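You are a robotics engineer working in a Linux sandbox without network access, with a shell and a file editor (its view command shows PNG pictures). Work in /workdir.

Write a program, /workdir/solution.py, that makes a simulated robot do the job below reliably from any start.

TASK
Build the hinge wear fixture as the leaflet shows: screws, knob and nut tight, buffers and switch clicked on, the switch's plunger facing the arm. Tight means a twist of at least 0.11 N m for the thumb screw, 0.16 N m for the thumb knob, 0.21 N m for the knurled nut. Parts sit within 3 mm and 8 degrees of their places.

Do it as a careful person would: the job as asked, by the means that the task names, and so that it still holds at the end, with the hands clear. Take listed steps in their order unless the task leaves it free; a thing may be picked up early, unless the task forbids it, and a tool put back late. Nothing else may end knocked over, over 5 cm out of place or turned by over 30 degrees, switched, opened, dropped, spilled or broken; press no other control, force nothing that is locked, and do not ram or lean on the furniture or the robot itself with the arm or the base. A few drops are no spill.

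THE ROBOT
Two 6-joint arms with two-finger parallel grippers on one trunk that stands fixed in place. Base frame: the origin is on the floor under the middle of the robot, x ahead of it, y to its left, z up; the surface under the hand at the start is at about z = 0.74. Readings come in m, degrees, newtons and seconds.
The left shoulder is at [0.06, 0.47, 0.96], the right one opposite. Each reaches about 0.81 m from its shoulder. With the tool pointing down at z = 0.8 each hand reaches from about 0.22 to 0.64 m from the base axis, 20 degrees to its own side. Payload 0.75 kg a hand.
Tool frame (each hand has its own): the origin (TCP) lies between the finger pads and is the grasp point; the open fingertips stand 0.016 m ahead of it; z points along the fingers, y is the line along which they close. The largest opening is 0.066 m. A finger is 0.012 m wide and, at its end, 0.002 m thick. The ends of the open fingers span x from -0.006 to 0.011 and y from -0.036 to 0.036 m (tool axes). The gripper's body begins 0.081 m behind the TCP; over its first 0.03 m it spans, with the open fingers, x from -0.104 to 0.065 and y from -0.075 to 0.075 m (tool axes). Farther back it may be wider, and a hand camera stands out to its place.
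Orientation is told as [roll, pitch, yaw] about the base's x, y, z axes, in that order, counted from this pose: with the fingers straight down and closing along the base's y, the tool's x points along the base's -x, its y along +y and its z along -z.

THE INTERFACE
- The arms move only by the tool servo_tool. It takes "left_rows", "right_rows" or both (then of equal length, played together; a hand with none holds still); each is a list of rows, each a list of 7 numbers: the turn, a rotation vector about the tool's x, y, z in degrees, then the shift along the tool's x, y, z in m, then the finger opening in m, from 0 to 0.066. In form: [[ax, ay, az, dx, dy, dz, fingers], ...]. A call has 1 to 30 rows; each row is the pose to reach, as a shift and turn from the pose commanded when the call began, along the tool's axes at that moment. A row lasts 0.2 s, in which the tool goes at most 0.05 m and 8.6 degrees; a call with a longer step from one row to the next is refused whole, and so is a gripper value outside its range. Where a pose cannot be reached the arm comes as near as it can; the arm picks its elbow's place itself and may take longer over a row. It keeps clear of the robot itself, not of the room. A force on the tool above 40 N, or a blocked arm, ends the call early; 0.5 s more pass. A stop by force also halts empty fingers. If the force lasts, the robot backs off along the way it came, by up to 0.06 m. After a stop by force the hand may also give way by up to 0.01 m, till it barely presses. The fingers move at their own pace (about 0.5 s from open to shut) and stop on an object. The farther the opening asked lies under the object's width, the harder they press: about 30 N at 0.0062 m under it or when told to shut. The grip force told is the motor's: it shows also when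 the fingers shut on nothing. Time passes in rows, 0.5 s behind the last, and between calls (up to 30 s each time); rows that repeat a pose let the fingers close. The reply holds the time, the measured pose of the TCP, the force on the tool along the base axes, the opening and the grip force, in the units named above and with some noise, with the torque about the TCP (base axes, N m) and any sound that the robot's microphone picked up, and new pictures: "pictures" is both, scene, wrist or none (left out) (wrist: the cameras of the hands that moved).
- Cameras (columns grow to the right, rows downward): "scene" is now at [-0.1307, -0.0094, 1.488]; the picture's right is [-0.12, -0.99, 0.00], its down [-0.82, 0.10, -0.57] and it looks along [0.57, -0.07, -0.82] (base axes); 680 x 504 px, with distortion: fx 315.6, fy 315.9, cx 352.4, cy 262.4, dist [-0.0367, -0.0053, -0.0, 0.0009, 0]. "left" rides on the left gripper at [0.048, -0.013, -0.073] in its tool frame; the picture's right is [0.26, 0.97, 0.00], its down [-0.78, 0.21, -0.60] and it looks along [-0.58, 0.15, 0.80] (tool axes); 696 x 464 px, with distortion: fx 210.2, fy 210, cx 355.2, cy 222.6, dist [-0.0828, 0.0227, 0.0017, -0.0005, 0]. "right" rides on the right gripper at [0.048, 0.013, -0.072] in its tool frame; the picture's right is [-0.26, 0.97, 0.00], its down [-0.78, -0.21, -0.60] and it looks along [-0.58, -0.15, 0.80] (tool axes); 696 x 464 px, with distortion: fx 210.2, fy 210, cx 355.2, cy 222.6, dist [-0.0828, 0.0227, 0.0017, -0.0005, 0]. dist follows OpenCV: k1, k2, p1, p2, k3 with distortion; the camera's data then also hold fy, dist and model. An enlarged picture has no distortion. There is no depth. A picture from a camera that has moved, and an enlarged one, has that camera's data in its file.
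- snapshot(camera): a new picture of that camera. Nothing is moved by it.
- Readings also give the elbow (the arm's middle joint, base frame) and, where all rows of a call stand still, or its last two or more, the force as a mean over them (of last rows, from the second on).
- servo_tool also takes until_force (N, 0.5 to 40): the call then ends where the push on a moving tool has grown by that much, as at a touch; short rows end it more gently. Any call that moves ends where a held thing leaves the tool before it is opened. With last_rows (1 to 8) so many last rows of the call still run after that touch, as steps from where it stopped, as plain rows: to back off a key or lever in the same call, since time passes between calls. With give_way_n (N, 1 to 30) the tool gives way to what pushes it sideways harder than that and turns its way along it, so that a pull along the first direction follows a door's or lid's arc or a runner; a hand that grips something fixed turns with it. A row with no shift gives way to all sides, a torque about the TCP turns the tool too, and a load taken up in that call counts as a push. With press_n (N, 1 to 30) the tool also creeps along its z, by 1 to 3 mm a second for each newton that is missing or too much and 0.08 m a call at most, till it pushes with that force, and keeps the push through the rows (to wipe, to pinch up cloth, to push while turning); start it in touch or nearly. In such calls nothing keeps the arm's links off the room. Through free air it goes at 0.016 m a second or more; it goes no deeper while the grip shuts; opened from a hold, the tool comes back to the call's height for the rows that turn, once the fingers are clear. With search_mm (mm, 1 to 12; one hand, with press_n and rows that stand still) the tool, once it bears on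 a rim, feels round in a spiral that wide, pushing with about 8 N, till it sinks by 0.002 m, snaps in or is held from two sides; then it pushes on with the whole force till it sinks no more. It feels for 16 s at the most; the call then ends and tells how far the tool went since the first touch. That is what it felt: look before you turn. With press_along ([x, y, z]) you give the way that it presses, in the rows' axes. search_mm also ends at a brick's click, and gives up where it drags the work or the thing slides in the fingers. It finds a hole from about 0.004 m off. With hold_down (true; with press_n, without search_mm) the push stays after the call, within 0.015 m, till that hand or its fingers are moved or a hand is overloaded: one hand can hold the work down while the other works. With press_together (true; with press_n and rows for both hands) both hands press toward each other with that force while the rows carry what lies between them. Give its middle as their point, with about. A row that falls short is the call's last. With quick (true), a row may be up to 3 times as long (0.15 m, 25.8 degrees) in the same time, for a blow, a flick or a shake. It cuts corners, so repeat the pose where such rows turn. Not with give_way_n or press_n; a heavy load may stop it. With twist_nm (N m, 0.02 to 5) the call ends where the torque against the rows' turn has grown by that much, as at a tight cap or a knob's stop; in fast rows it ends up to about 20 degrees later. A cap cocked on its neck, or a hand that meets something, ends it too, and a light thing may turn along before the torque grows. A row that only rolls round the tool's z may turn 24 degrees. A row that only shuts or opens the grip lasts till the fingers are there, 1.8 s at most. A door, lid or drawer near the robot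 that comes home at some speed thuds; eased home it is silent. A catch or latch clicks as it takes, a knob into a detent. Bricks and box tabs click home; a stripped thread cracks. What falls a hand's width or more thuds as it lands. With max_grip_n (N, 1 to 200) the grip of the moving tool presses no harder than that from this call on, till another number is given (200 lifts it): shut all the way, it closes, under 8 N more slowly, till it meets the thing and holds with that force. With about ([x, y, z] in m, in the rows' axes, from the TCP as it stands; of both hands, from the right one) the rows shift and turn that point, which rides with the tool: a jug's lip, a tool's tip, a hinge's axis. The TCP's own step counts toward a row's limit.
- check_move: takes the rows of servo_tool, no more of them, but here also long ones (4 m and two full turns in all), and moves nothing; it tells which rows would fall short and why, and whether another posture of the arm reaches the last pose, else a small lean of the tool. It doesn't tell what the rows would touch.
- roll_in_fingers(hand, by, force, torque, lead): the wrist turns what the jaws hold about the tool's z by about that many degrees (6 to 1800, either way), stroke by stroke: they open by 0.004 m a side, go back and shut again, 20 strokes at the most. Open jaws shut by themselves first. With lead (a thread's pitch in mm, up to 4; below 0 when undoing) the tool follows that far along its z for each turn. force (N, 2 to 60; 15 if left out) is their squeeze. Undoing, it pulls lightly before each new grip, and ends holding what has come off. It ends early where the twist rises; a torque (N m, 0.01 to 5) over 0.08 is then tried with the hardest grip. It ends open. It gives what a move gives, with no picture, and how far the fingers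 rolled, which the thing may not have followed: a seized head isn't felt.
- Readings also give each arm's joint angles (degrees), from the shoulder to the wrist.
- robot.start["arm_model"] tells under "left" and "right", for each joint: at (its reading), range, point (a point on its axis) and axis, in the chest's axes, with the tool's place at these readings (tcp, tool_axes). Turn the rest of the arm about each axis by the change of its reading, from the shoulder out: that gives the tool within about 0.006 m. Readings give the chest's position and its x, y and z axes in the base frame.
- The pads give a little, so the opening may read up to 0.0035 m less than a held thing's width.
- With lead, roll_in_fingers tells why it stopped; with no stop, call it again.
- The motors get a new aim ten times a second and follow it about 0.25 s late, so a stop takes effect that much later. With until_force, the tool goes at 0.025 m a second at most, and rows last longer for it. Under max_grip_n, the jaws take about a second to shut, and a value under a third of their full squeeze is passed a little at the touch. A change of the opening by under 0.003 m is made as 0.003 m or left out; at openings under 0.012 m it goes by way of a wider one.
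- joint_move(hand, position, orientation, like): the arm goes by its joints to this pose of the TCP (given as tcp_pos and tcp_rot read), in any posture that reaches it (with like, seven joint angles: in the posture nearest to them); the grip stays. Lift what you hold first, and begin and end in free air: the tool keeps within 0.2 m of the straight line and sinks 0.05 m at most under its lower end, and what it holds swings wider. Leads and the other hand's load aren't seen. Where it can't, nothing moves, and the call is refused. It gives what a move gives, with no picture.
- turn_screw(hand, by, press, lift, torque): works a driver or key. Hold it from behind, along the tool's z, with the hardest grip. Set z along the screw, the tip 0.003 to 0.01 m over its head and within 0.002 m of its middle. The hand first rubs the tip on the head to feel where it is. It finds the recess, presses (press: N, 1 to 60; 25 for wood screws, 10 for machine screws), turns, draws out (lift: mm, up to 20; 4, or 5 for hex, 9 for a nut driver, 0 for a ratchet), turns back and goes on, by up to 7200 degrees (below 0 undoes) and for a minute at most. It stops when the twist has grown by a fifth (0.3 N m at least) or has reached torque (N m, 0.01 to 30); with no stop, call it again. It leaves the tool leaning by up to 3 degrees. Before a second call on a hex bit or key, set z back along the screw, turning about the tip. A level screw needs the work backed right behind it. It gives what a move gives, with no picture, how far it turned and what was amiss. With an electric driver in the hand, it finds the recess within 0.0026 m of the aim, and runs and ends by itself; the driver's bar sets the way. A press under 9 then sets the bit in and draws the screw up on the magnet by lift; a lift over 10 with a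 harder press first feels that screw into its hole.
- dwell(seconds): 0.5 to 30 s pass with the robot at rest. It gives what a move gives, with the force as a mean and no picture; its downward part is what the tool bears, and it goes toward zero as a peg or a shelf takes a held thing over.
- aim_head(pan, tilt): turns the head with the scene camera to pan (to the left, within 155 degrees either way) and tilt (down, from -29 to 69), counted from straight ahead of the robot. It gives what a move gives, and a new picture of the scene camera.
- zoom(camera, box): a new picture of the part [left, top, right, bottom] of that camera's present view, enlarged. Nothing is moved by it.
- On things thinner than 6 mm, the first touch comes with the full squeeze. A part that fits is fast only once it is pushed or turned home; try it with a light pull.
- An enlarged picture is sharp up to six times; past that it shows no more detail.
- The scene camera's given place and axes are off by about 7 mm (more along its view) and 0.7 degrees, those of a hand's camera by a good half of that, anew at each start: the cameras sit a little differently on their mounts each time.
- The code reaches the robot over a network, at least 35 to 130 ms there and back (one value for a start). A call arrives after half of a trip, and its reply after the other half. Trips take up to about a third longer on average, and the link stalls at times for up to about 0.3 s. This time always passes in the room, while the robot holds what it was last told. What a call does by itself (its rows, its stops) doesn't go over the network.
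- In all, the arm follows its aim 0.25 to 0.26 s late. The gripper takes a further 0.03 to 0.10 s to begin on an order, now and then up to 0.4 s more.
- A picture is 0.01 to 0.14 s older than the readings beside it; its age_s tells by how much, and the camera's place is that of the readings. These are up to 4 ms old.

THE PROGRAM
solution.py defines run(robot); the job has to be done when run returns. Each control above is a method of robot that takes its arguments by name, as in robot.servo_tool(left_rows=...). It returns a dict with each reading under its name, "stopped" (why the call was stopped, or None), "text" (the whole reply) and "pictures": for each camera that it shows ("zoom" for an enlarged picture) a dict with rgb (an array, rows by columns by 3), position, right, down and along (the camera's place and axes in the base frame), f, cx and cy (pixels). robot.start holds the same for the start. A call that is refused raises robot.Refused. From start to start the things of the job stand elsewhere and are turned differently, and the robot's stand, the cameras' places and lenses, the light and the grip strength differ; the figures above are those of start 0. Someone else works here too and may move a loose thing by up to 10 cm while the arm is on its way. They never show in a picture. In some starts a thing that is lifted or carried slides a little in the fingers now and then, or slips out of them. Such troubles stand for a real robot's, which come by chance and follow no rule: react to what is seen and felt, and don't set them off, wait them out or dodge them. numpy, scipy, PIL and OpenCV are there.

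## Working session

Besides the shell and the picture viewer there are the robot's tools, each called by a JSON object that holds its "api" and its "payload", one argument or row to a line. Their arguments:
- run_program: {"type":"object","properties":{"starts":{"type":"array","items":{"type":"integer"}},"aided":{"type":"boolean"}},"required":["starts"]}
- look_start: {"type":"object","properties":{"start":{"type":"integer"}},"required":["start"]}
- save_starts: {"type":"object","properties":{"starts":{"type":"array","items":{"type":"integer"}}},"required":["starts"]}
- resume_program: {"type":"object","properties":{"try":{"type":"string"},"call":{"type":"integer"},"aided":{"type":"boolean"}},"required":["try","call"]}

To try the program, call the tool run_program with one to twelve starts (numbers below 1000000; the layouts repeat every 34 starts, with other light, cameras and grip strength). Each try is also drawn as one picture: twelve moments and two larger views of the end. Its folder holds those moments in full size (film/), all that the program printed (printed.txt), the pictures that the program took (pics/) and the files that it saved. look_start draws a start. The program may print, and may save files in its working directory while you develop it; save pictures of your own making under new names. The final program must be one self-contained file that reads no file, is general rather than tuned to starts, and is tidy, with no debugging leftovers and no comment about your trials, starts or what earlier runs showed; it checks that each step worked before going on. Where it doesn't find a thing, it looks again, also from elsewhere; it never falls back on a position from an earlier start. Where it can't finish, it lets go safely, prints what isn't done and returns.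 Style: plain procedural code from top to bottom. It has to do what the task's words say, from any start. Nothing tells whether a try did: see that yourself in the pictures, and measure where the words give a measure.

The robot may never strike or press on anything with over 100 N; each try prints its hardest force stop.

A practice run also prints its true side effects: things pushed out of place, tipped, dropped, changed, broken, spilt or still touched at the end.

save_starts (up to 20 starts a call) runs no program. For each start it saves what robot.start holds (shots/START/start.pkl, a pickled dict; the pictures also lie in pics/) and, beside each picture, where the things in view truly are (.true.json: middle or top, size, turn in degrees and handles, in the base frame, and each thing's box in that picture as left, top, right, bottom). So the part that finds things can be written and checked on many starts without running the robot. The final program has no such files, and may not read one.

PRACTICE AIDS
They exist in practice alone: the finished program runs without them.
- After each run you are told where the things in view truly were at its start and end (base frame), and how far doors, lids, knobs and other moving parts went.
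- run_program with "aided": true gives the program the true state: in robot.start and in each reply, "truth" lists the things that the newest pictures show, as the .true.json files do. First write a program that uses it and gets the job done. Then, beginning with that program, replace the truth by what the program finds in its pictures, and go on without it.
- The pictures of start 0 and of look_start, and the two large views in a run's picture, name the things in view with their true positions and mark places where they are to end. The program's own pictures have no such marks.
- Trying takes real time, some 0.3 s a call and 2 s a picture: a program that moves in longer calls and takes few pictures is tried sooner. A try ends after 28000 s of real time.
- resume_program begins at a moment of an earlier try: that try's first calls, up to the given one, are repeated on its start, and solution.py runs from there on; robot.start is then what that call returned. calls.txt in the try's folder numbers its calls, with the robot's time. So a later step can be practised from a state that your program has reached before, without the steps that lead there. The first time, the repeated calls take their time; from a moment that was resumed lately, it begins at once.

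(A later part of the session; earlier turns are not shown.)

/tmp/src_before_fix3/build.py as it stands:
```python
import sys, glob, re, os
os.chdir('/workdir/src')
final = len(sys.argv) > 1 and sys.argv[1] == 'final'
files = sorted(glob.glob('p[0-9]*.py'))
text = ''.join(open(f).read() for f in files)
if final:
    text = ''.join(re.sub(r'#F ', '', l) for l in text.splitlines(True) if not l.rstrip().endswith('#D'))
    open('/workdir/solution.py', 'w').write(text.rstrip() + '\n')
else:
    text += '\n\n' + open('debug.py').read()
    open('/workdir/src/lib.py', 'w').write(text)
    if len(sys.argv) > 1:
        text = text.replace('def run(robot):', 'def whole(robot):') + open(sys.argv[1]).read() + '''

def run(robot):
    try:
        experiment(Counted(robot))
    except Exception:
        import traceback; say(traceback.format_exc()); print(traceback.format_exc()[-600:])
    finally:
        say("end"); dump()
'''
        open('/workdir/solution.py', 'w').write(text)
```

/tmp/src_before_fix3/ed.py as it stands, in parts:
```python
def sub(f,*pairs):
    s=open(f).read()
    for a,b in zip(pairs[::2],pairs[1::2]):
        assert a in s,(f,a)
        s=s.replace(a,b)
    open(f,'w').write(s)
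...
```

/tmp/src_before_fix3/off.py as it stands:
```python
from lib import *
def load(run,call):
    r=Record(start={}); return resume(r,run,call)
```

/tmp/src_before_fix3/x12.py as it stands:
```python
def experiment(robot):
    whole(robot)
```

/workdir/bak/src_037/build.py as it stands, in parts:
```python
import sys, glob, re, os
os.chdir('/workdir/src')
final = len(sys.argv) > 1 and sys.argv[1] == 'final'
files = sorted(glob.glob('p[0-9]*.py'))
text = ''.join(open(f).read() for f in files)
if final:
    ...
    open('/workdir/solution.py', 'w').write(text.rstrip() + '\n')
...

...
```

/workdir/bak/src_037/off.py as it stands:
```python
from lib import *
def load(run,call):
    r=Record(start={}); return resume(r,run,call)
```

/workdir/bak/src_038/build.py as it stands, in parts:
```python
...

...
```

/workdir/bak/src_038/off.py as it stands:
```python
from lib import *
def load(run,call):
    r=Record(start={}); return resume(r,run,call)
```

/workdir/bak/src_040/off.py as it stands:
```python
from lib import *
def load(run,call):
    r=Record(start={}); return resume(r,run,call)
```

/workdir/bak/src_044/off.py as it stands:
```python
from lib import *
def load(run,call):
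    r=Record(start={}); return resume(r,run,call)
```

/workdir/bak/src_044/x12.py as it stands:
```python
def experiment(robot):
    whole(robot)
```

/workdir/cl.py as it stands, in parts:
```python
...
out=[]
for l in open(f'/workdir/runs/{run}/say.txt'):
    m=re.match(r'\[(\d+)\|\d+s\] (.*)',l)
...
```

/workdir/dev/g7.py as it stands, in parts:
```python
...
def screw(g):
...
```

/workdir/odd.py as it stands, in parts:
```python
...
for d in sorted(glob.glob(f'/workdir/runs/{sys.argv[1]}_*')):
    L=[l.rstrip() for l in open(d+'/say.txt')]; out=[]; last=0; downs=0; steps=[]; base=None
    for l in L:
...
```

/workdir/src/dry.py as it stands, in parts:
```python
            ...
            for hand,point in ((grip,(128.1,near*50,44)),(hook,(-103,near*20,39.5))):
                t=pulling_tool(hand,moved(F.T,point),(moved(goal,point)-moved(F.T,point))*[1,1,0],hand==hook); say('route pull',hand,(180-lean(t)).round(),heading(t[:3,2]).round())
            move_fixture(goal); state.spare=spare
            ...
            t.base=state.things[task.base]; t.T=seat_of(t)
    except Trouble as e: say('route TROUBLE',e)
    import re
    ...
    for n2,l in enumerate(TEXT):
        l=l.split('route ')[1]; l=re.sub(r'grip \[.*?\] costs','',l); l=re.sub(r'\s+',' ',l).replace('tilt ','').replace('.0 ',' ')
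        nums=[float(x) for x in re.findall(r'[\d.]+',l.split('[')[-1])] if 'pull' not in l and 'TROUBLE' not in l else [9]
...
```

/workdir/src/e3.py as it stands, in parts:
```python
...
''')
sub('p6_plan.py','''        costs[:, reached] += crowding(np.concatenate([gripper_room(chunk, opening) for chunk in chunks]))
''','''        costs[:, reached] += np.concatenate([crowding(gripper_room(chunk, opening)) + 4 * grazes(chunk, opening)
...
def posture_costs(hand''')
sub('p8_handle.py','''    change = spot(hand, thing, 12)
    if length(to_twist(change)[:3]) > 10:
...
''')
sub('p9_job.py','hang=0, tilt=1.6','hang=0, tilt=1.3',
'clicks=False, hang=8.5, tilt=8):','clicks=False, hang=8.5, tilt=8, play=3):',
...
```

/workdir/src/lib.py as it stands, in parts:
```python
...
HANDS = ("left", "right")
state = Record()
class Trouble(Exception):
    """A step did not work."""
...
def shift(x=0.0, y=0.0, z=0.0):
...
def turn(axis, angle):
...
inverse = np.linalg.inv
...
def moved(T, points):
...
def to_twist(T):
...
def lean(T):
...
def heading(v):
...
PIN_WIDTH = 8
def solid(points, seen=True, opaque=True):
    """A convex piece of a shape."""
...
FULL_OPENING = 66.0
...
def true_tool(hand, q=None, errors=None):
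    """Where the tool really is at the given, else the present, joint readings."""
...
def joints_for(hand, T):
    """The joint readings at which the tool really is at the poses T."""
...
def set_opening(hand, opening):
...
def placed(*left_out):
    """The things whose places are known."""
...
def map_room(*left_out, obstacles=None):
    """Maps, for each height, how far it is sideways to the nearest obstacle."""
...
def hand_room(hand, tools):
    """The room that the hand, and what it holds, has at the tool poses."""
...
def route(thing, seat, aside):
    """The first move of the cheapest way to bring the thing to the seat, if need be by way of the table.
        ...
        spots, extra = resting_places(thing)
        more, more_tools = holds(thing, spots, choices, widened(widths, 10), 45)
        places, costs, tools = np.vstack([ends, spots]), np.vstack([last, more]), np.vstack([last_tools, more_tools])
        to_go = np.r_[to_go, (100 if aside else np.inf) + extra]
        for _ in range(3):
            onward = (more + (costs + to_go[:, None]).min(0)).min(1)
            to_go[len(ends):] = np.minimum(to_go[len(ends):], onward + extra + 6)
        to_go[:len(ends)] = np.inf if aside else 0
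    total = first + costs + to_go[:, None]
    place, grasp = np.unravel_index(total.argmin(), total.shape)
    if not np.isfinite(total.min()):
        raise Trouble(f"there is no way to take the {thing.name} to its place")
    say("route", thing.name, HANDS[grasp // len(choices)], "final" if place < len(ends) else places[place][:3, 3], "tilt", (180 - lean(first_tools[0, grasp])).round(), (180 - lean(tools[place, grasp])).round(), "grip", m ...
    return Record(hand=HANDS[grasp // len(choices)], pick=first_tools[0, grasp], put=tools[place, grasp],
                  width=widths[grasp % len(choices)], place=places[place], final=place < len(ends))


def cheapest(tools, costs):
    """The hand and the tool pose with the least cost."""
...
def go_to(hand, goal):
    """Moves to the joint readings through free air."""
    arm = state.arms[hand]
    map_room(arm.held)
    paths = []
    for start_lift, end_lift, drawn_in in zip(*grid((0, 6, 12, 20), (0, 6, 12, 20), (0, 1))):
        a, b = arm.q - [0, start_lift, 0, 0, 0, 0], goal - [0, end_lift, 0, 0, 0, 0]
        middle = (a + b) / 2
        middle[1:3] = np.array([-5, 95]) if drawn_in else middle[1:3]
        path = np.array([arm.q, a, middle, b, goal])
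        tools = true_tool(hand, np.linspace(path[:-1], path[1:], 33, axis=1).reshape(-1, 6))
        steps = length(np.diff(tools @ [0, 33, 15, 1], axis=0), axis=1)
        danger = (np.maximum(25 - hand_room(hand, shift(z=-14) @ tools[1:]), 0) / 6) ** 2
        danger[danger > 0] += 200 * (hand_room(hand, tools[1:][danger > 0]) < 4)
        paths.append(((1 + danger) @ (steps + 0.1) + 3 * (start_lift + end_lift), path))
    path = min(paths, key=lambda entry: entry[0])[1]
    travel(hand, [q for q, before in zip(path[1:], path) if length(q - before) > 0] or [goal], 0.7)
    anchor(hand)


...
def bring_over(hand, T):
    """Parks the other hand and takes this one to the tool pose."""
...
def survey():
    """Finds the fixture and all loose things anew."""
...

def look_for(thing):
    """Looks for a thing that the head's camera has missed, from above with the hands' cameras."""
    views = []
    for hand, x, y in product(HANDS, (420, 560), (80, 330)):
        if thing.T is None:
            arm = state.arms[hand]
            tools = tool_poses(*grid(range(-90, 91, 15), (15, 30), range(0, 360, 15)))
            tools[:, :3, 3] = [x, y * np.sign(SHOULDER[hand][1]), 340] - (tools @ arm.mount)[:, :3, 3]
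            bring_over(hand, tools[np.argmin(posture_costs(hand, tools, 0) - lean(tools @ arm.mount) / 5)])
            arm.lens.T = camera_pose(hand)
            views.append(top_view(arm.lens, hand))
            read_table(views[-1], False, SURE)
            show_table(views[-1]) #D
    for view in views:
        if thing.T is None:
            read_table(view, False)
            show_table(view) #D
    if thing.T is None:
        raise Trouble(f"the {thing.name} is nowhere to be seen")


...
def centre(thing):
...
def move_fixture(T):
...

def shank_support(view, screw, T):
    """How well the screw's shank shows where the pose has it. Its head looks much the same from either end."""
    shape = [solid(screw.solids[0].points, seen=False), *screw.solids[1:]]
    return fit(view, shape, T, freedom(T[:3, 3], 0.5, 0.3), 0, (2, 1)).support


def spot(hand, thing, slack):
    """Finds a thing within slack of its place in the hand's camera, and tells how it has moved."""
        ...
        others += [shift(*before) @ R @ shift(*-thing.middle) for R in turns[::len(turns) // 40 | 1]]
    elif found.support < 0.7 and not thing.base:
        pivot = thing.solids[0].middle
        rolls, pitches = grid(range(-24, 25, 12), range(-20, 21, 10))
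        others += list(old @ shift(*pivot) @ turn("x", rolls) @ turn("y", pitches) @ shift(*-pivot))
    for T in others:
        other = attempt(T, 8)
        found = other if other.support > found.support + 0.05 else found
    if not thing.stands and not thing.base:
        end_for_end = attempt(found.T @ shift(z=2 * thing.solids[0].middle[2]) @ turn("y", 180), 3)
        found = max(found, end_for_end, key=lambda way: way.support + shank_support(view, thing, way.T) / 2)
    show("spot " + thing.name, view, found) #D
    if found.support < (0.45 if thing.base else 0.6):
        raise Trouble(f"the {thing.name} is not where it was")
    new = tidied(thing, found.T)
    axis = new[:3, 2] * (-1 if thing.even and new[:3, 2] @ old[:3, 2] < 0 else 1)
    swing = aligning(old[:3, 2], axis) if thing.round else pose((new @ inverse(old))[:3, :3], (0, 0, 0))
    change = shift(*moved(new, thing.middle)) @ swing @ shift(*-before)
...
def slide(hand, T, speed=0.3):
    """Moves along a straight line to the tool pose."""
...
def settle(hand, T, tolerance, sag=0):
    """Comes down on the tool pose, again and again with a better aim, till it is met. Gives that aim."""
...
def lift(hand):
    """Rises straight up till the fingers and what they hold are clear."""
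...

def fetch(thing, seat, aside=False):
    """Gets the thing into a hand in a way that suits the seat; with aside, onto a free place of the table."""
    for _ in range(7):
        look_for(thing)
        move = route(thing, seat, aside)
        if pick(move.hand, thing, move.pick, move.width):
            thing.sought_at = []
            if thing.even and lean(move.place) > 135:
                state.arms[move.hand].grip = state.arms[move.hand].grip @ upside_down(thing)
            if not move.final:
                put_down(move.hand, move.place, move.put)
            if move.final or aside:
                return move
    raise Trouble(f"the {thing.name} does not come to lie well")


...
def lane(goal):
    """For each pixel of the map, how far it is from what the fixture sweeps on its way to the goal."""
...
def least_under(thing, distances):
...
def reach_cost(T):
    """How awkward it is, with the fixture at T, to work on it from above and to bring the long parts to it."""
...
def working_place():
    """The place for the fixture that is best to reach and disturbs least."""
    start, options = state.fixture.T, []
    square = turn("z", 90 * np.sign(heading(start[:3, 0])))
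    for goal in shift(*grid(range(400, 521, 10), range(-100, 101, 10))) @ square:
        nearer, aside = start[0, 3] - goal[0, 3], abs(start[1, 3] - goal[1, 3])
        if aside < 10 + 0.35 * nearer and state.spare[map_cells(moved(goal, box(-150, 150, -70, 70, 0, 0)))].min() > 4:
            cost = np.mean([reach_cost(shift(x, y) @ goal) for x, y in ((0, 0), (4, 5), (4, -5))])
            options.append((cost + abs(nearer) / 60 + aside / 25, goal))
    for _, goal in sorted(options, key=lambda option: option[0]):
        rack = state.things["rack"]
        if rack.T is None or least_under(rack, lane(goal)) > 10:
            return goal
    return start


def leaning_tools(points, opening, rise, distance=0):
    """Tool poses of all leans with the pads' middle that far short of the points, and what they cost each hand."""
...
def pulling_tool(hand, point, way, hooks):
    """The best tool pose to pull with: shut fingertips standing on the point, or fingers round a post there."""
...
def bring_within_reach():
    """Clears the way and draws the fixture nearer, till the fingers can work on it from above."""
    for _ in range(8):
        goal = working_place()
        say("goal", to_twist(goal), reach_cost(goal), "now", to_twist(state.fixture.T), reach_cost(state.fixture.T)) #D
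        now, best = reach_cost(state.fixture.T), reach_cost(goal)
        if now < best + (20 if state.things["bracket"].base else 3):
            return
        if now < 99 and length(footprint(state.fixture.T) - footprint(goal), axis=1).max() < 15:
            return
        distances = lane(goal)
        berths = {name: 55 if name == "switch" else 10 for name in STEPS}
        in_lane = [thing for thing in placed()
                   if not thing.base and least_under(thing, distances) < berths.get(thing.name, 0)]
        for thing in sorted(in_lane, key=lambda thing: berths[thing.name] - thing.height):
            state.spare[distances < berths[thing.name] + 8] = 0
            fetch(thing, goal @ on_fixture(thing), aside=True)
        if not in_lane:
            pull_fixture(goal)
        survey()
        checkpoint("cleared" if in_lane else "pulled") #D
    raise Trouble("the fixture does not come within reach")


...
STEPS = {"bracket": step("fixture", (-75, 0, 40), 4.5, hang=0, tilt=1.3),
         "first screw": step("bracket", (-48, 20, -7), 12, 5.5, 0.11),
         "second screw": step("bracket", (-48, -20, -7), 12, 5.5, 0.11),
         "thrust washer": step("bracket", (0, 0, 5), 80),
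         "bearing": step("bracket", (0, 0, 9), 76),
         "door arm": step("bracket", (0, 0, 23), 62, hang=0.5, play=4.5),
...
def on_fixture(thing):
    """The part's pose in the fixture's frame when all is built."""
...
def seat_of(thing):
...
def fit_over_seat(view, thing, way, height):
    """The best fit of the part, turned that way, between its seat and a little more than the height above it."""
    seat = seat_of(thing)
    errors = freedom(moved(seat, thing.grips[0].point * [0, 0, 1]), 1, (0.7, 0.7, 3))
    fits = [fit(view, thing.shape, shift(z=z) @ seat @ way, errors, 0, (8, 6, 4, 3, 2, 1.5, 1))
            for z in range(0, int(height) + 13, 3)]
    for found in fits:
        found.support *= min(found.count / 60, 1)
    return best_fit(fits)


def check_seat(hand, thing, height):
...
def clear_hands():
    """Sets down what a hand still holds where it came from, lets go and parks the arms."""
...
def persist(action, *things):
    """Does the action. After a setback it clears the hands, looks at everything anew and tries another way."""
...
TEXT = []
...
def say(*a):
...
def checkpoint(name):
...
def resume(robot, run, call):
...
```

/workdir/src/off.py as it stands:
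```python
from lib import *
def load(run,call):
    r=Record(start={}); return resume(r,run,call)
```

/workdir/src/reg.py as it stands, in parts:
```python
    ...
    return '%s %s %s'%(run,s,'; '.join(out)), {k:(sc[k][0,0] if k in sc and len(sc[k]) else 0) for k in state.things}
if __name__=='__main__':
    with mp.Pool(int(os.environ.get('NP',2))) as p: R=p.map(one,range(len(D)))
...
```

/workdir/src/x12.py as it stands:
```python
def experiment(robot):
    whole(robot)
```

```bash
cd /workdir/src; cat > e4.py <<'EOF'
from ed import *
sub('p9_job.py','range(-100, 101, 10))) @ square','range(-250, 251, 10))) @ square',
'''        distances = lane(goal)
        berths =''','''        for name in STEPS:
            with suppress(Trouble):
                look_for(state.things[name])
        distances = lane(goal)
        berths =''',
'''        found.support *= min(found.count / 60, 1)
''','''        found.support *= min(found.count / 60, 1)
        if thing.name == "bracket":  # its plate's outline also fits the empty pocket
            found.support = min(found.support, 3 * shank_support(view, thing, found.T))
''')
sub('p8_handle.py','''def shank_support(view, screw, T):
    """How well the screw's shank shows where the pose has it. Its head looks much the same from either end."""
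    shape = [solid(screw.solids[0].points, seen=False), *screw.solids[1:]]''','''def shank_support(view, thing, T):
    """How well the thing's shank or pin shows where the pose has it."""
    shape = [solid(thing.solids[0].points, seen=False), *thing.solids[1:]]''',
'''    if not thing.stands and not thing.base:
''','''    if not thing.stands and not thing.base:  # a screw's head looks much the same from either end
''',
'''def fetch(thing, seat, aside=False):''','''def tip_upright(door_arm):
    """Tips the door arm from its side back onto its bottom, with a push of the fingertips."""
    way = turn("z", heading(-door_arm.T[:3, 2]))[:3, 0]
    map_room()
    points = moved(door_arm.T, [(x, 0, 10) for x in (60, 90, 120)]) - 20 * way + [0, 0, 14]
    hand, tool = cheapest(*leaning_tools(points, 1, 45))
    state.arms[hand].opening = FULL_OPENING
    bring_over(hand, shift(z=45) @ tool)
    tool = spot(hand, door_arm, 12) @ tool
    set_opening(hand, 0)
    settle(hand, tool, 1.4)
    slide(hand, shift(*36 * way) @ tool, 0.05)
    lift(hand)
    survey()


def fetch(thing, seat, aside=False):''',
'''        look_for(thing)
        move = route(thing, seat, aside)
''','''        look_for(thing)
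        if thing.name == "door arm" and lean(thing.T) > 60:
            tip_upright(thing)
            continue
        move = route(thing, seat, aside)
''')
sub('p6_plan.py','''    total = first + costs + to_go[:, None]
''','''    total = first + costs + to_go[:, None]
    for hand, by_pin in zip(HANDS, np.kron(np.eye(2), widths == PIN_WIDTH) > 0):
        # What hangs by a pin swings round if it is tilted on the way.
        place, grasp = np.nonzero(np.isfinite(total) & by_pin)
        halfway = (joints_for(hand, first_tools[0, grasp]) + joints_for(hand, tools[place, grasp])) / 2
        total[place, grasp] += (lean(true_tool(hand, halfway) @ inverse(choices[grasp % len(choices)])) / 12) ** 2
''',
'''        paths.append(((1 + danger)''','''        if arm.held and arm.width == PIN_WIDTH:
            danger += (lean(tools[1:] @ arm.grip) / 30) ** 2
        paths.append(((1 + danger)''')
EOF
python e4.py; python build.py x12.py; sed -n 1,134p p1_geom.py | grep -n -A6 "def heading\|def lean\|def inverse\|def turn\|def shift"; cat > t.py <<'EOF'
from off import *
import lib
th=load('044_start20',655); D=th['door arm']
def trypath(m,thing):
    hand=m.hand; arm=state.arms[hand]; arm.held=thing; arm.width=m.width; arm.grip=inverse(m.pick)@thing.T; arm.gap=m.width; arm.opening=0
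    arm.q=joints_for(hand,shift(z=40)@m.pick); got=[]
    lib.travel=lambda h,goals,s=0:got.extend(goals); lib.anchor=lambda h:None
    go_to(hand,joints_for(hand,shift(z=40+(62 if m.final else 0))@m.put))
    P=np.array([arm.q]+got); tools=true_tool(hand,np.linspace(P[:-1],P[1:],33,axis=1).reshape(-1,6))
    print('   lean',lean(tools@arm.grip).max().round(),'room',hand_room(hand,tools).min(),'yaw',heading(thing.T[:3,0]).round(),heading(m.place[:3,0]).round(),P[[0,-1]].round().tolist()); arm.held=None
for _ in range(4):
    t0=time.time(); m=route(D,seat_of(D),False); print(TEXT[-1],round(time.time()-t0,1)); trypath(m,D)
    if m.final: break
    D.T=m.place
th=load('044_start20',79); D=th['bracket']; m=route(D,seat_of(D),False); print(TEXT[-1]); trypath(m,D)
th=load('044_start23',71); g=working_place(); print(to_twist(g),reach_cost(g))
D=th['knob']; m=route(D,g@on_fixture(D),True); print(TEXT[-1])
EOF
python t.py
```

```text
30:def shift(x=0.0, y=0.0, z=0.0):
31-    x, y, z = np.broadcast_arrays(x, y, z)
32-    T = np.tile(np.eye(4), x.shape + (1, 1))
33-    T[..., 0, 3], T[..., 1, 3], T[..., 2, 3] = x, y, z
34-    return T
35-
36-
37:def turn(axis, angle):
38-    angle = np.radians(angle)
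39-    i, j = {"x": (1, 2), "y": (2, 0), "z": (0, 1)}[axis]
40-    T = np.tile(np.eye(4), np.shape(angle) + (1, 1))
41-    T[..., i, i] = T[..., j, j] = np.cos(angle)
42-    T[..., j, i], T[..., i, j] = np.sin(angle), -np.sin(angle)
43-    return T
--
73:def lean(T):
74-    return angle_between(T[..., :3, 2], np.array([0, 0, 1.0]))
75-
76-
77:def heading(v):
78-    return np.degrees(np.arctan2(v[..., 1], v[..., 0]))
79-
80-
81-def wrapped(angle):
82-    return (angle + 180) % 360 - 180
83-
[655|2s] route door arm left [566.39 642.5    0.  ] tilt 40.0 40.0 grip [160.   0.  48.] costs [3.01 1.01 7.53] 1.5
   lean 18.0 room 0.0 yaw -86.0 -30.0 [[-39.0, 52.0, 60.0, 39.0, 45.0, 111.0], [-3.0, 59.0, 46.0, 41.0, 62.0, 98.0]]
[655|2s] route door arm left final tilt 10.0 10.0 grip [90.  0.  8.] costs [0.11 0.29 0.  ] 0.4
   lean 12.0 room 92.0 yaw -30.0 -92.0 [[15.0, 56.0, 50.0, -7.0, 68.0, -136.0], [-50.0, 38.0, 60.0, -6.0, 76.0, -140.0]]
[79|3s] route bracket left final tilt 0.0 0.0 grip [ 0.  0. 55.] costs [0.   0.02 0.  ]
   lean 12.0 room 57.0 yaw -56.0 -90.0 [[-7.0, 41.0, 69.0, 0.0, 71.0, 16.0], [-38.0, 52.0, 28.0, 1.0, 101.0, 19.0]]
[  0.   0. -90. 460. 150.   0.] 6.060622092120818
[71|5s] route knob left [360. 300.   0.] tilt 0.0 0.0 grip [ 0.  0. 12.] costs [0.02 0.   6.12]
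```

```bash
cd /workdir/src; cat > dry2.py <<'EOF'
from off import *
import lib, glob, re, multiprocessing as mp
def trypath(m,thing,task):
    hand=m.hand; arm=state.arms[hand]; T=thing.T; arm.held=thing; arm.width=m.width; arm.grip=inverse(m.pick)@thing.T; arm.gap=m.width; arm.opening=0; thing.T=None
    got=[]; lib.travel=lambda h,goals,s=0:got.extend(goals); lib.anchor=lambda h:None
    arm.q=joints_for(hand,m.pick); lift(hand); arm.q=got[-1]; got.clear()
    goal=joints_for(hand,shift(z=26+task.depth-max(task.stop,3) if m.final else 40)@m.put)
    if np.isnan(goal).any(): goal=joints_for(hand,shift(z=17+task.depth-max(task.stop,3))@m.put)
    go_to(hand,goal)
    P=np.array([arm.q]+got); tools=true_tool(hand,np.linspace(P[:-1],P[1:],33,axis=1).reshape(-1,6))
    r=hand_room(hand,tools).min(); l=lean(tools@arm.grip).max()
    if r<4 or (m.width==PIN_WIDTH and l>30): say('route PATH',thing.name,'room',r,'lean',round(l),'at',tools[hand_room(hand,tools).argmin(),:3,3].round())
    arm.held=None; thing.T=T
def dfetch(thing,seat,aside=False):
    for _ in range(7):
        m=route(thing,seat,aside); trypath(m,thing,STEPS[thing.name])
        if not m.final: thing.T=m.place
        if m.final or aside: return m
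    raise Trouble('loop')
def one(run):
    cv2.setNumThreads(1)
    call=int(re.search(r'checkpoint prepared (\d+)',open(f'/workdir/runs/{run}/say.txt').read())[1])
    load(run,call); t0=time.time(); spare=state.spare.copy(); TEXT.clear(); head=''
    for t in state.things.values():
        if t.T is None: return run+' has missing '+t.name
    try:
        goal=working_place(); F=state.fixture
        head='%s from %s to %s %.1f'%(run,to_twist(F.T)[2:5].round(),to_twist(goal)[3:5].round(),reach_cost(goal))
        if reach_cost(F.T)>=reach_cost(goal)+3:
            distances=lane(goal); berths={name: 55 if name == "switch" else 10 for name in STEPS}
            for t in sorted([t for t in placed() if least_under(t,distances)<berths.get(t.name,0)],key=lambda t:berths[t.name]-t.height):
                state.spare[distances<berths[t.name]+8]=0
                dfetch(t,goal@on_fixture(t),True)
            map_room()
            near=-np.sign(F.T[0,1]); hook,grip=HANDS if near<0 else HANDS[::-1]
            for hand,point in ((grip,(128.1,near*50,44)),(hook,(-103,near*20,39.5))):
                t=pulling_tool(hand,moved(F.T,point),(moved(goal,point)-moved(F.T,point))*[1,1,0],hand==hook)
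            say('route pull')
            move_fixture(goal); state.spare=spare
        for name,task in STEPS.items():
            t=state.things[name]
            dfetch(t,seat_of(t))
            t.base=state.things[task.base]; t.T=seat_of(t)
    except Trouble as e: say('route TROUBLE',e)
    out=[]
    first_pull=min([i for i,l in enumerate(TEXT) if 'pull' in l]+[0])if 0 else next((i for i,l in enumerate(TEXT) if 'pull' in l),0)
    for n2,l in enumerate(TEXT):
        l=l.split('route ')[1]
        if l=='pull': continue
        stud='[160.' in l
        l=re.sub(r'grip \[.*?\] costs','',l); l=re.sub(r'\s+',' ',l).replace('tilt ','').replace('.0 ',' ')
        if 'PATH' in l or 'TROUBLE' in l or stud: out.append(l+' STUD'*stud); continue
        nums=[float(x) for x in re.findall(r'[\d.]+',l.split('[')[-1])]
        if max(nums[:2])>4: out.append(l)
    return head+' moves %d '%sum('PATH' not in l for l in TEXT)+' | '.join(out)
if __name__=='__main__':
    runs={}
    for d in sorted(glob.glob('/workdir/runs/03[6-9]_*')+glob.glob('/workdir/runs/04[04]_*')):
        r=d.split('/')[-1]; n=int(r.split('start')[1])%34
        if 'checkpoint prepared' in open(d+'/say.txt').read() and r not in('040_start43',): runs[n]=r
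    R=[runs[n] for n in ([int(a) for a in sys.argv[1:]] or sorted(runs))]
    with mp.Pool(2) as p:
        for l in p.imap(one,R): print(l,flush=True)
EOF
time OMP_NUM_THREADS=1 OPENBLAS_NUM_THREADS=1 python dry2.py 20 23 24 25 29 31
```

```text
044_start20 from [-90. 507.  50.] to [400.  40.] 0.2 moves 23 thrust washer left final 0 0 [0.11 4.71 0. ] | door arm left [466.39 622.5 0. ] 30 30 [2.67 0.56 7.41] STUD | switch right final 10 10 [2.06 6.31 0. ]
044_start23 from [-90. 505. 151.] to [460. 150.] 6.1 moves 20 second screw left final 30 60 [0.56 4.76 0. ] | thrust washer left final 0 0 [0.25 4.71 0. ]
044_start24 from [-90. 508. 146.] to [460. 150.] 6.0 moves 21 thrust washer left final 0 0 [0.26 4.71 0. ] | PATH door arm room 1 lean 20 at [600. 535. 275.]
044_start25 from [-106.  546.  141.] to [440. 140.] 6.0 moves 22 second screw left final 30 60 [0.56 4.6 0. ] | thrust washer left final 0 0 [0.46 4.71 0. ]
044_start29 from [-90. 590. 152.] to [450. 150.] 6.0 moves 23 second screw left final 30 60 [2.34 4.72 0. ] | thrust washer left final 0 0 [0.25 4.71 0. ]
044_start31 from [ 88. 574. 120.] to [400.  60.] 0.0 moves 24 second screw left final 30 60 [0.58 4.72 0. ] | thrust washer left final 10 10 [0.06 5.99 0. ] | top washer left final 30 30 [1.26 4.68 0. ]
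real	1m22.040s
user	2m32.641s
sys	0m1.197s
```

```bash
cd /workdir/src; time OMP_NUM_THREADS=1 OPENBLAS_NUM_THREADS=1 python dry2.py 0 1 2 3 4 5 6 7 8 9 10 11 12 13 14 15 16 17 18 19 21 22 26 27 28 30 | sed -e 's/thrust washer left final [0-9]* [0-9]* \[[0-9. ]*\]//' -e 's/second screw left final 30 60 \[[0-9. ]*\]//' | cut -c1-260
```

```text
040_start34 from [-90. 509.   2.] to [420.   0.] 0.0 moves 22 
040_start35 from [-86. 625.  81.] to [400.  40.] 0.3 moves 25  | switch right final 10 10 [2.06 6.4 0. ]
039_start36 from [-96. 596.  42.] to [400.  30.] 0.0 moves 23  | switch right final 15 15 [1.46 4.34 0. ]
040_start37 from [-90. 505. -54.] to [420. -50.] 0.0 moves 20 
040_start38 from [ 90. 561.  73.] to [400.  60.] 0.0 moves 24  |  | top washer left final 30 30 [1.56 4.35 0. ]
039_start39 from [-90. 506.  -6.] to [440. -10.] 0.0 moves 21 
039_start40 from [-90. 556.  -6.] to [440. -10.] 0.0 moves 21  | switch right final 10 10 [0.06 4.08 0. ]
040_start75 from [102. 570.  48.] to [410.  50.] 0.0 moves 23 first screw left [527. 447.88 9.5 ] 40 50 [ 5. 1.61 12.6 ] |  | top washer left final 15 15 [0.14 6.14 0. ]
040_start42 from [ 93. 625.  54.] to [410.  50.] 0.0 moves 22  | 
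039_start9 from [-90. 505. -54.] to [410. -50.] 0.0 moves 20 PATH bracket room 74 lean 36 at [542. 104. 151.] |  | TROUBLE there is no way to take the second buffer to its place
039_start44 from [-91. 556. -18.] to [420. -10.] 0.0 moves 22 
039_start45 from [-91. 559.  -8.] to [440. -10.] 0.0 moves 23 
040_start46 from [ 79. 581.  72.] to [400.  60.] 0.2 moves 21  |  | top washer left final 20 20 [0.94 4.01 0. ]
039_start47 from [-90. 609. -49.] to [450. -20.] 0.2 moves 22 
039_start48 from [ 91. 508.  73.] to [400.  60.] 0.2 moves 22 first screw left final 30 60 [4.74 3.57 0. ] |  | 
040_start49 from [-90. 448. -53.] to [400. -30.] 0.2 moves 19 first screw left [420. 394. 9.5] 30 30 [ 4.56 0.65 11.53] | 
040_start50 from [-90. 509.  46.] to [400.  30.] 0.0 moves 22  | switch right final 15 15 [0.14 4.36 0. ]
040_start51 from [-91. 503.  45.] to [400.  30.] 0.1 moves 22  | switch right final 15 15 [0.14 4.86 0. ]
039_start52 from [-79. 563.  50.] to [400.  30.] 0.1 moves 22 
040_start53 from [103. 574.  28.] to [440.  30.] 0.0 moves 23 door arm right [ 585. -380. 0.] 10 10 [2.06 0.06 9.12] STUD | 
044_start21 has missing bracket
044_start22 from [-90. 507.  51.] to [400.  40.] 0.2 moves 22  | switch right final 10 10 [3.04 6.16 0. ]
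044_start26 from [-103.  561.   90.] to [400.  40.] 0.1 moves 22  | switch right final 10 10 [2.06 6. 0. ]
044_start27 from [ 93. 555.   8.] to [420.   0.] 0.0 moves 23 
044_start28 from [-89. 510.  58.] to [400.  40.] 0.2 moves 22  | switch right final 10 10 [2.06 6.22 0. ]
044_start30 from [-90. 503.  45.] to [400.  30.] 0.0 moves 21  | switch right final 15 15 [0.14 4.33 0. ]
real	5m21.987s
user	10m17.072s
sys	0m3.277s
```

```bash
cd /workdir/src; grep -n "tip_upright\|by_pin\|range(-250\|glare" p*.py | cut -c1-140; cat > t.py <<'EOF'
from off import *
import re
run='039_start9'
txt=open(f'/workdir/runs/{run}/say.txt').read()
for name in ('prepared','pulled'):
    call=int(re.search(r'checkpoint %s (\d+)'%name,txt)[1]); th=load(run,call)
    print(name,to_twist(state.fixture.T).round(),[(n,centre(th[n]).round(),lean(th[n].T).round()) for n in ('first buffer','second buffer') if th[n].T is not None])
print([l for l in txt.split('\n') if 'route' in l and 'buffer' in l])
EOF
python t.py
```

```text
p2_shapes.py:90:              make_thing("bracket", "brass/glare grey", bracket, [grip_at((0, 0, 55), PIN_WIDTH, 0, range(0, 360, 15))]),
p2_shapes.py:94:              make_ring("gold disc", "gold/brass/glare", 18, 12, [9], 4.8),
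p2_shapes.py:97:              make_ring("bearing", "yellow/gold/glare", 14, 14, [9.5]), make_ring("sleeve", "red", 9, 20, [10])]
p6_plan.py:207:    for hand, by_pin in zip(HANDS, np.kron(np.eye(2), widths == PIN_WIDTH) > 0):
p6_plan.py:209:        place, grasp = np.nonzero(np.isfinite(total) & by_pin)
p7_survey.py:11:           "glare": (0.1, -0.06, -0.16)}
p8_handle.py:233:def tip_upright(door_arm):
p8_handle.py:254:            tip_upright(thing)
p9_job.py:36:    for goal in shift(*grid(range(400, 521, 10), range(-250, 251, 10))) @ square:
prepared [ -0.  -0. -90. 505. -54.   0.] [('first buffer', array([ 497., -591.,   11.]), np.float64(0.0)), ('second buffer', array([612., -89.,  11.]), np.float64(90.0))]
pulled [  0.  -0. -91. 405. -44.   0.] [('first buffer', array([612., -90.,  11.]), np.float64(0.0)), ('second buffer', array([ 497., -591.,   11.]), np.float64(0.0))]
['[1201|3749s] route first buffer right final tilt 30.0 30.0 grip [ 0.  0. 11.] costs [0.56 1.28 0.  ]', '[1249|3834s] route second buffer right final tilt 0.0 0.0 grip [ 0.  0. 11.] costs [0.   0.71 0.  ]']
```

```bash
cd /workdir/src; cat > x15.py <<'EOF'

def experiment(robot):
    th = resume(robot, "044_start20", 688)
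    persist(mount, th["door arm"]); checkpoint("mounted door arm")
    clear_hands()
EOF
python build.py x15.py; ls /workdir/runs | tail -3
```

```text
044_start29
044_start30
044_start31
```

{"api": "resume_program", "payload": {
  "try": "044_start20",
  "call": 688
}}

```text
start 20: the program ran to its end; ended at 1403 s after 65 calls; force stops 0; side effects: none; picture: runs/045_start20/film.png
truly, at the start (base frame, m): hinge fixture middle [0.505, 0.05, 0.775], turned -90.0 degrees; pin bracket middle [0.564, 0.43, 0.782], turned -56.0 degrees; thrust washer middle [0.396, 0.423, 0.758], turned -93.0 degrees; thrust bearing middle [0.38, 0.517, 0.747], turned -99.0 degrees; door arm middle [0.619, 0.21, 0.772], turned -86.0 degrees; flanged bush middle [0.396, 0.099, 0.749], turned -165.0 degrees; spacer sleeve middle [0.382, 0.148, 0.75], turned 5.0 degrees; top washer middle [0.392, 0.363, 0.758], turned -93.0 degrees; black load disc middle [0.443, -0.19, 0.746], turned -159.0 degrees; silver load disc middle [0.537, -0.27, 0.746], turned -122.0 degrees; gold load disc middle [0.621, -0.132, 0.746], turned -80.0 degrees; thumb screw middle [0.285, 0.358, 0.749], turned 169.0 degrees; thumb screw middle [0.285, -0.005, 0.749], turned 92.0 degrees; thumb knob middle [0.386, 0.015, 0.748], turned 58.0 degrees; knurled nut middle [0.311, -0.306, 0.748], turned 35.0 degrees; count switch middle [0.495, -0.391, 0.753], turned 99.0 degrees
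truly, at the end (base frame, m): hinge fixture middle [0.4, 0.046, 0.775], turned -92.0 degrees; pin bracket middle [0.403, 0.142, 0.822], turned -92.0 degrees; thrust washer middle [0.402, 0.12, 0.787], turned -174.0 degrees; thrust bearing middle [0.403, 0.12, 0.796], turned -55.0 degrees; door arm middle [0.4, 0.034, 0.836], turned -92.0 degrees; flanged bush middle [0.317, 0.24, 0.749], turned -28.0 degrees; spacer sleeve middle [0.558, 0.261, 0.75], turned -9.0 degrees; top washer middle [0.389, 0.362, 0.758], turned -95.0 degrees; black load disc middle [0.443, -0.19, 0.746], turned -159.0 degrees; silver load disc middle [0.537, -0.27, 0.746], turned -122.0 degrees; gold load disc middle [0.621, -0.132, 0.746], turned -80.0 degrees; thumb screw middle [0.385, 0.169, 0.787], turned -163.0 degrees; thumb screw middle [0.424, 0.168, 0.787], turned 14.0 degrees; thumb knob middle [0.517, 0.521, 0.748], turned 144.0 degrees; knurled nut middle [0.311, -0.306, 0.748], turned 35.0 degrees; count switch middle [0.495, -0.391, 0.753], turned 99.0 degrees
```

```bash
cd /workdir; python cl.py 045_start20 688 900 'down' | fold -w 200
```

```text
v1 spot door arm 0.80/471 | spot [3.4 0 3.8] [2.7 5.5 1.3] at [580.1 284.9 24.1] 91.0 | settle [-0.2 -1.1 0] | view 2 table; missing [] weak [] odd [] | route door arm left final tilt 0 0 grip [90.0 0
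 8.0] costs [0 0.3 0] | v3 spot door arm 0.96/454 | spot [-6.8 -3.7 5.2] [0 0 -0.2] at [552.8 333.9 37.7] 0 | v4 spot door arm 0.98/400 | spot [-0.7 -0.6 0.5] [0 0 0.1] at [552.0 333.3 38.2] 0 | settl
e [-0.7 1.1 -0.6] | v5 hold door arm 1.00/307 | hold gap 33.4 turn [0.1 -2.3 0.2] shift [-0.7 0.1 0.7] | ck fetched door arm 716 | lookout 40 14 from vertical 49.0 cost 14.9 | v6 hold door arm 0.99/30
5 | hold gap 33.4 turn [0.1 0 -0.1] shift [0.6 -0.1 2.9] | v7 seat fixture 1.00/79 | fixture [0.3 -0.1 0.3] [0 0 0.1] | v8 seat bracket 0.92/52 | base [-0.8 -0.2 -0.7] strain 1.3 | settle [-1.0 0.5 2.
1] | settle [-0.7 0.2 -0.8] | settle [0.3 0.1 4.2] | settle [-0.7 0.8 0.2] | settle [0.3 -0.1 1.8] | ck on door arm 743 | v9 seat fixture 0.98/268 | fixture [0.1 -0.2 -0.3] [0 0 0] | v10 check door ar
m 0.97/399 | check door arm [-0.5 -0.1 -0.1 0.5 0.8 1.2] | ck put door arm 748 | ck mounted door arm 748 | end
```

View /workdir/runs/045_start20/film.png

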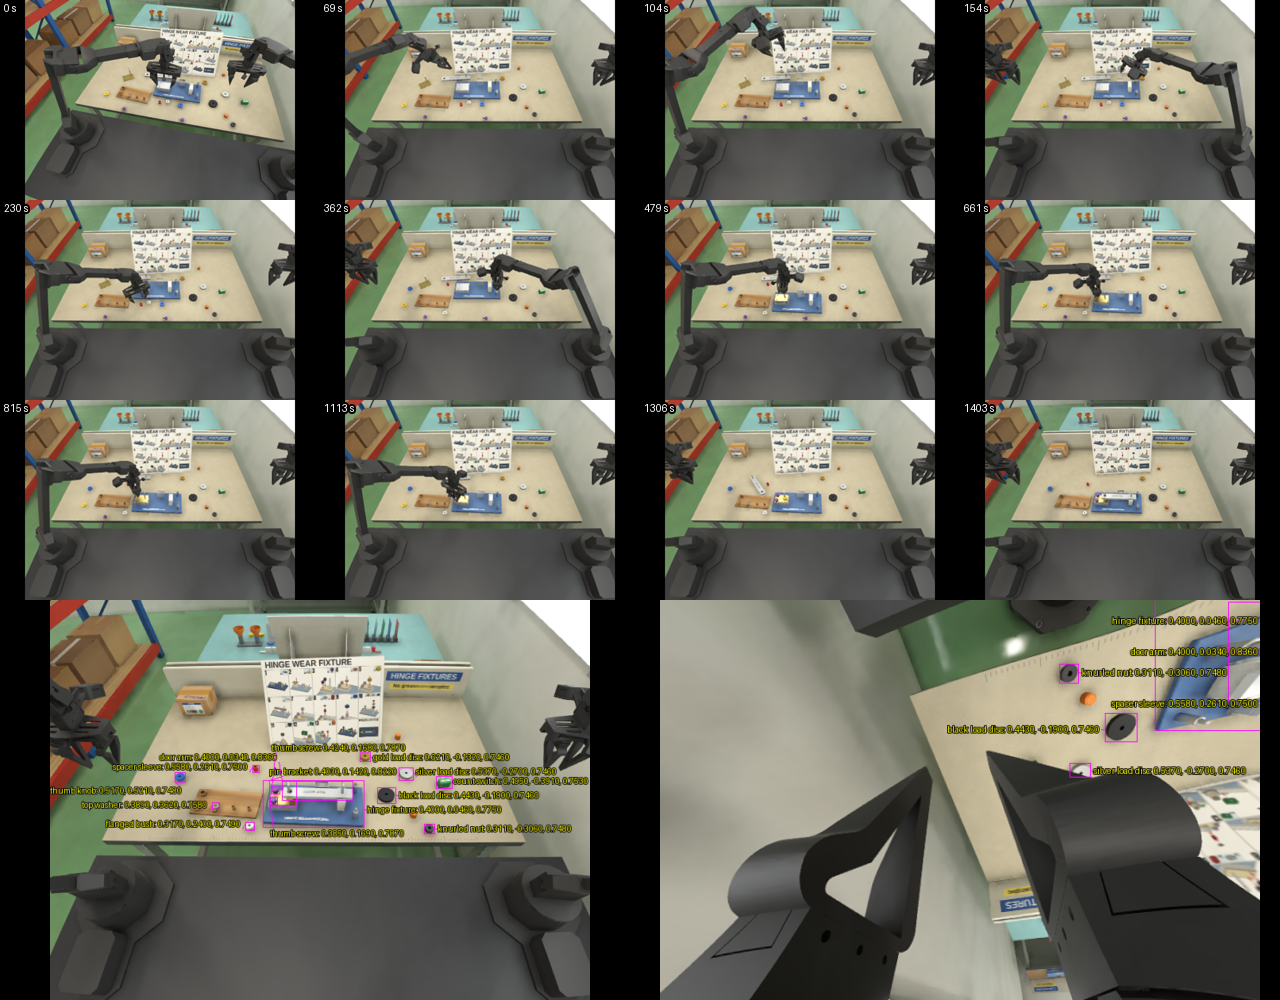

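```bash
cd /workdir/src; python build.py x12.py; cp -r /workdir/src /workdir/bak/src_046
```

```text
(no output)
```

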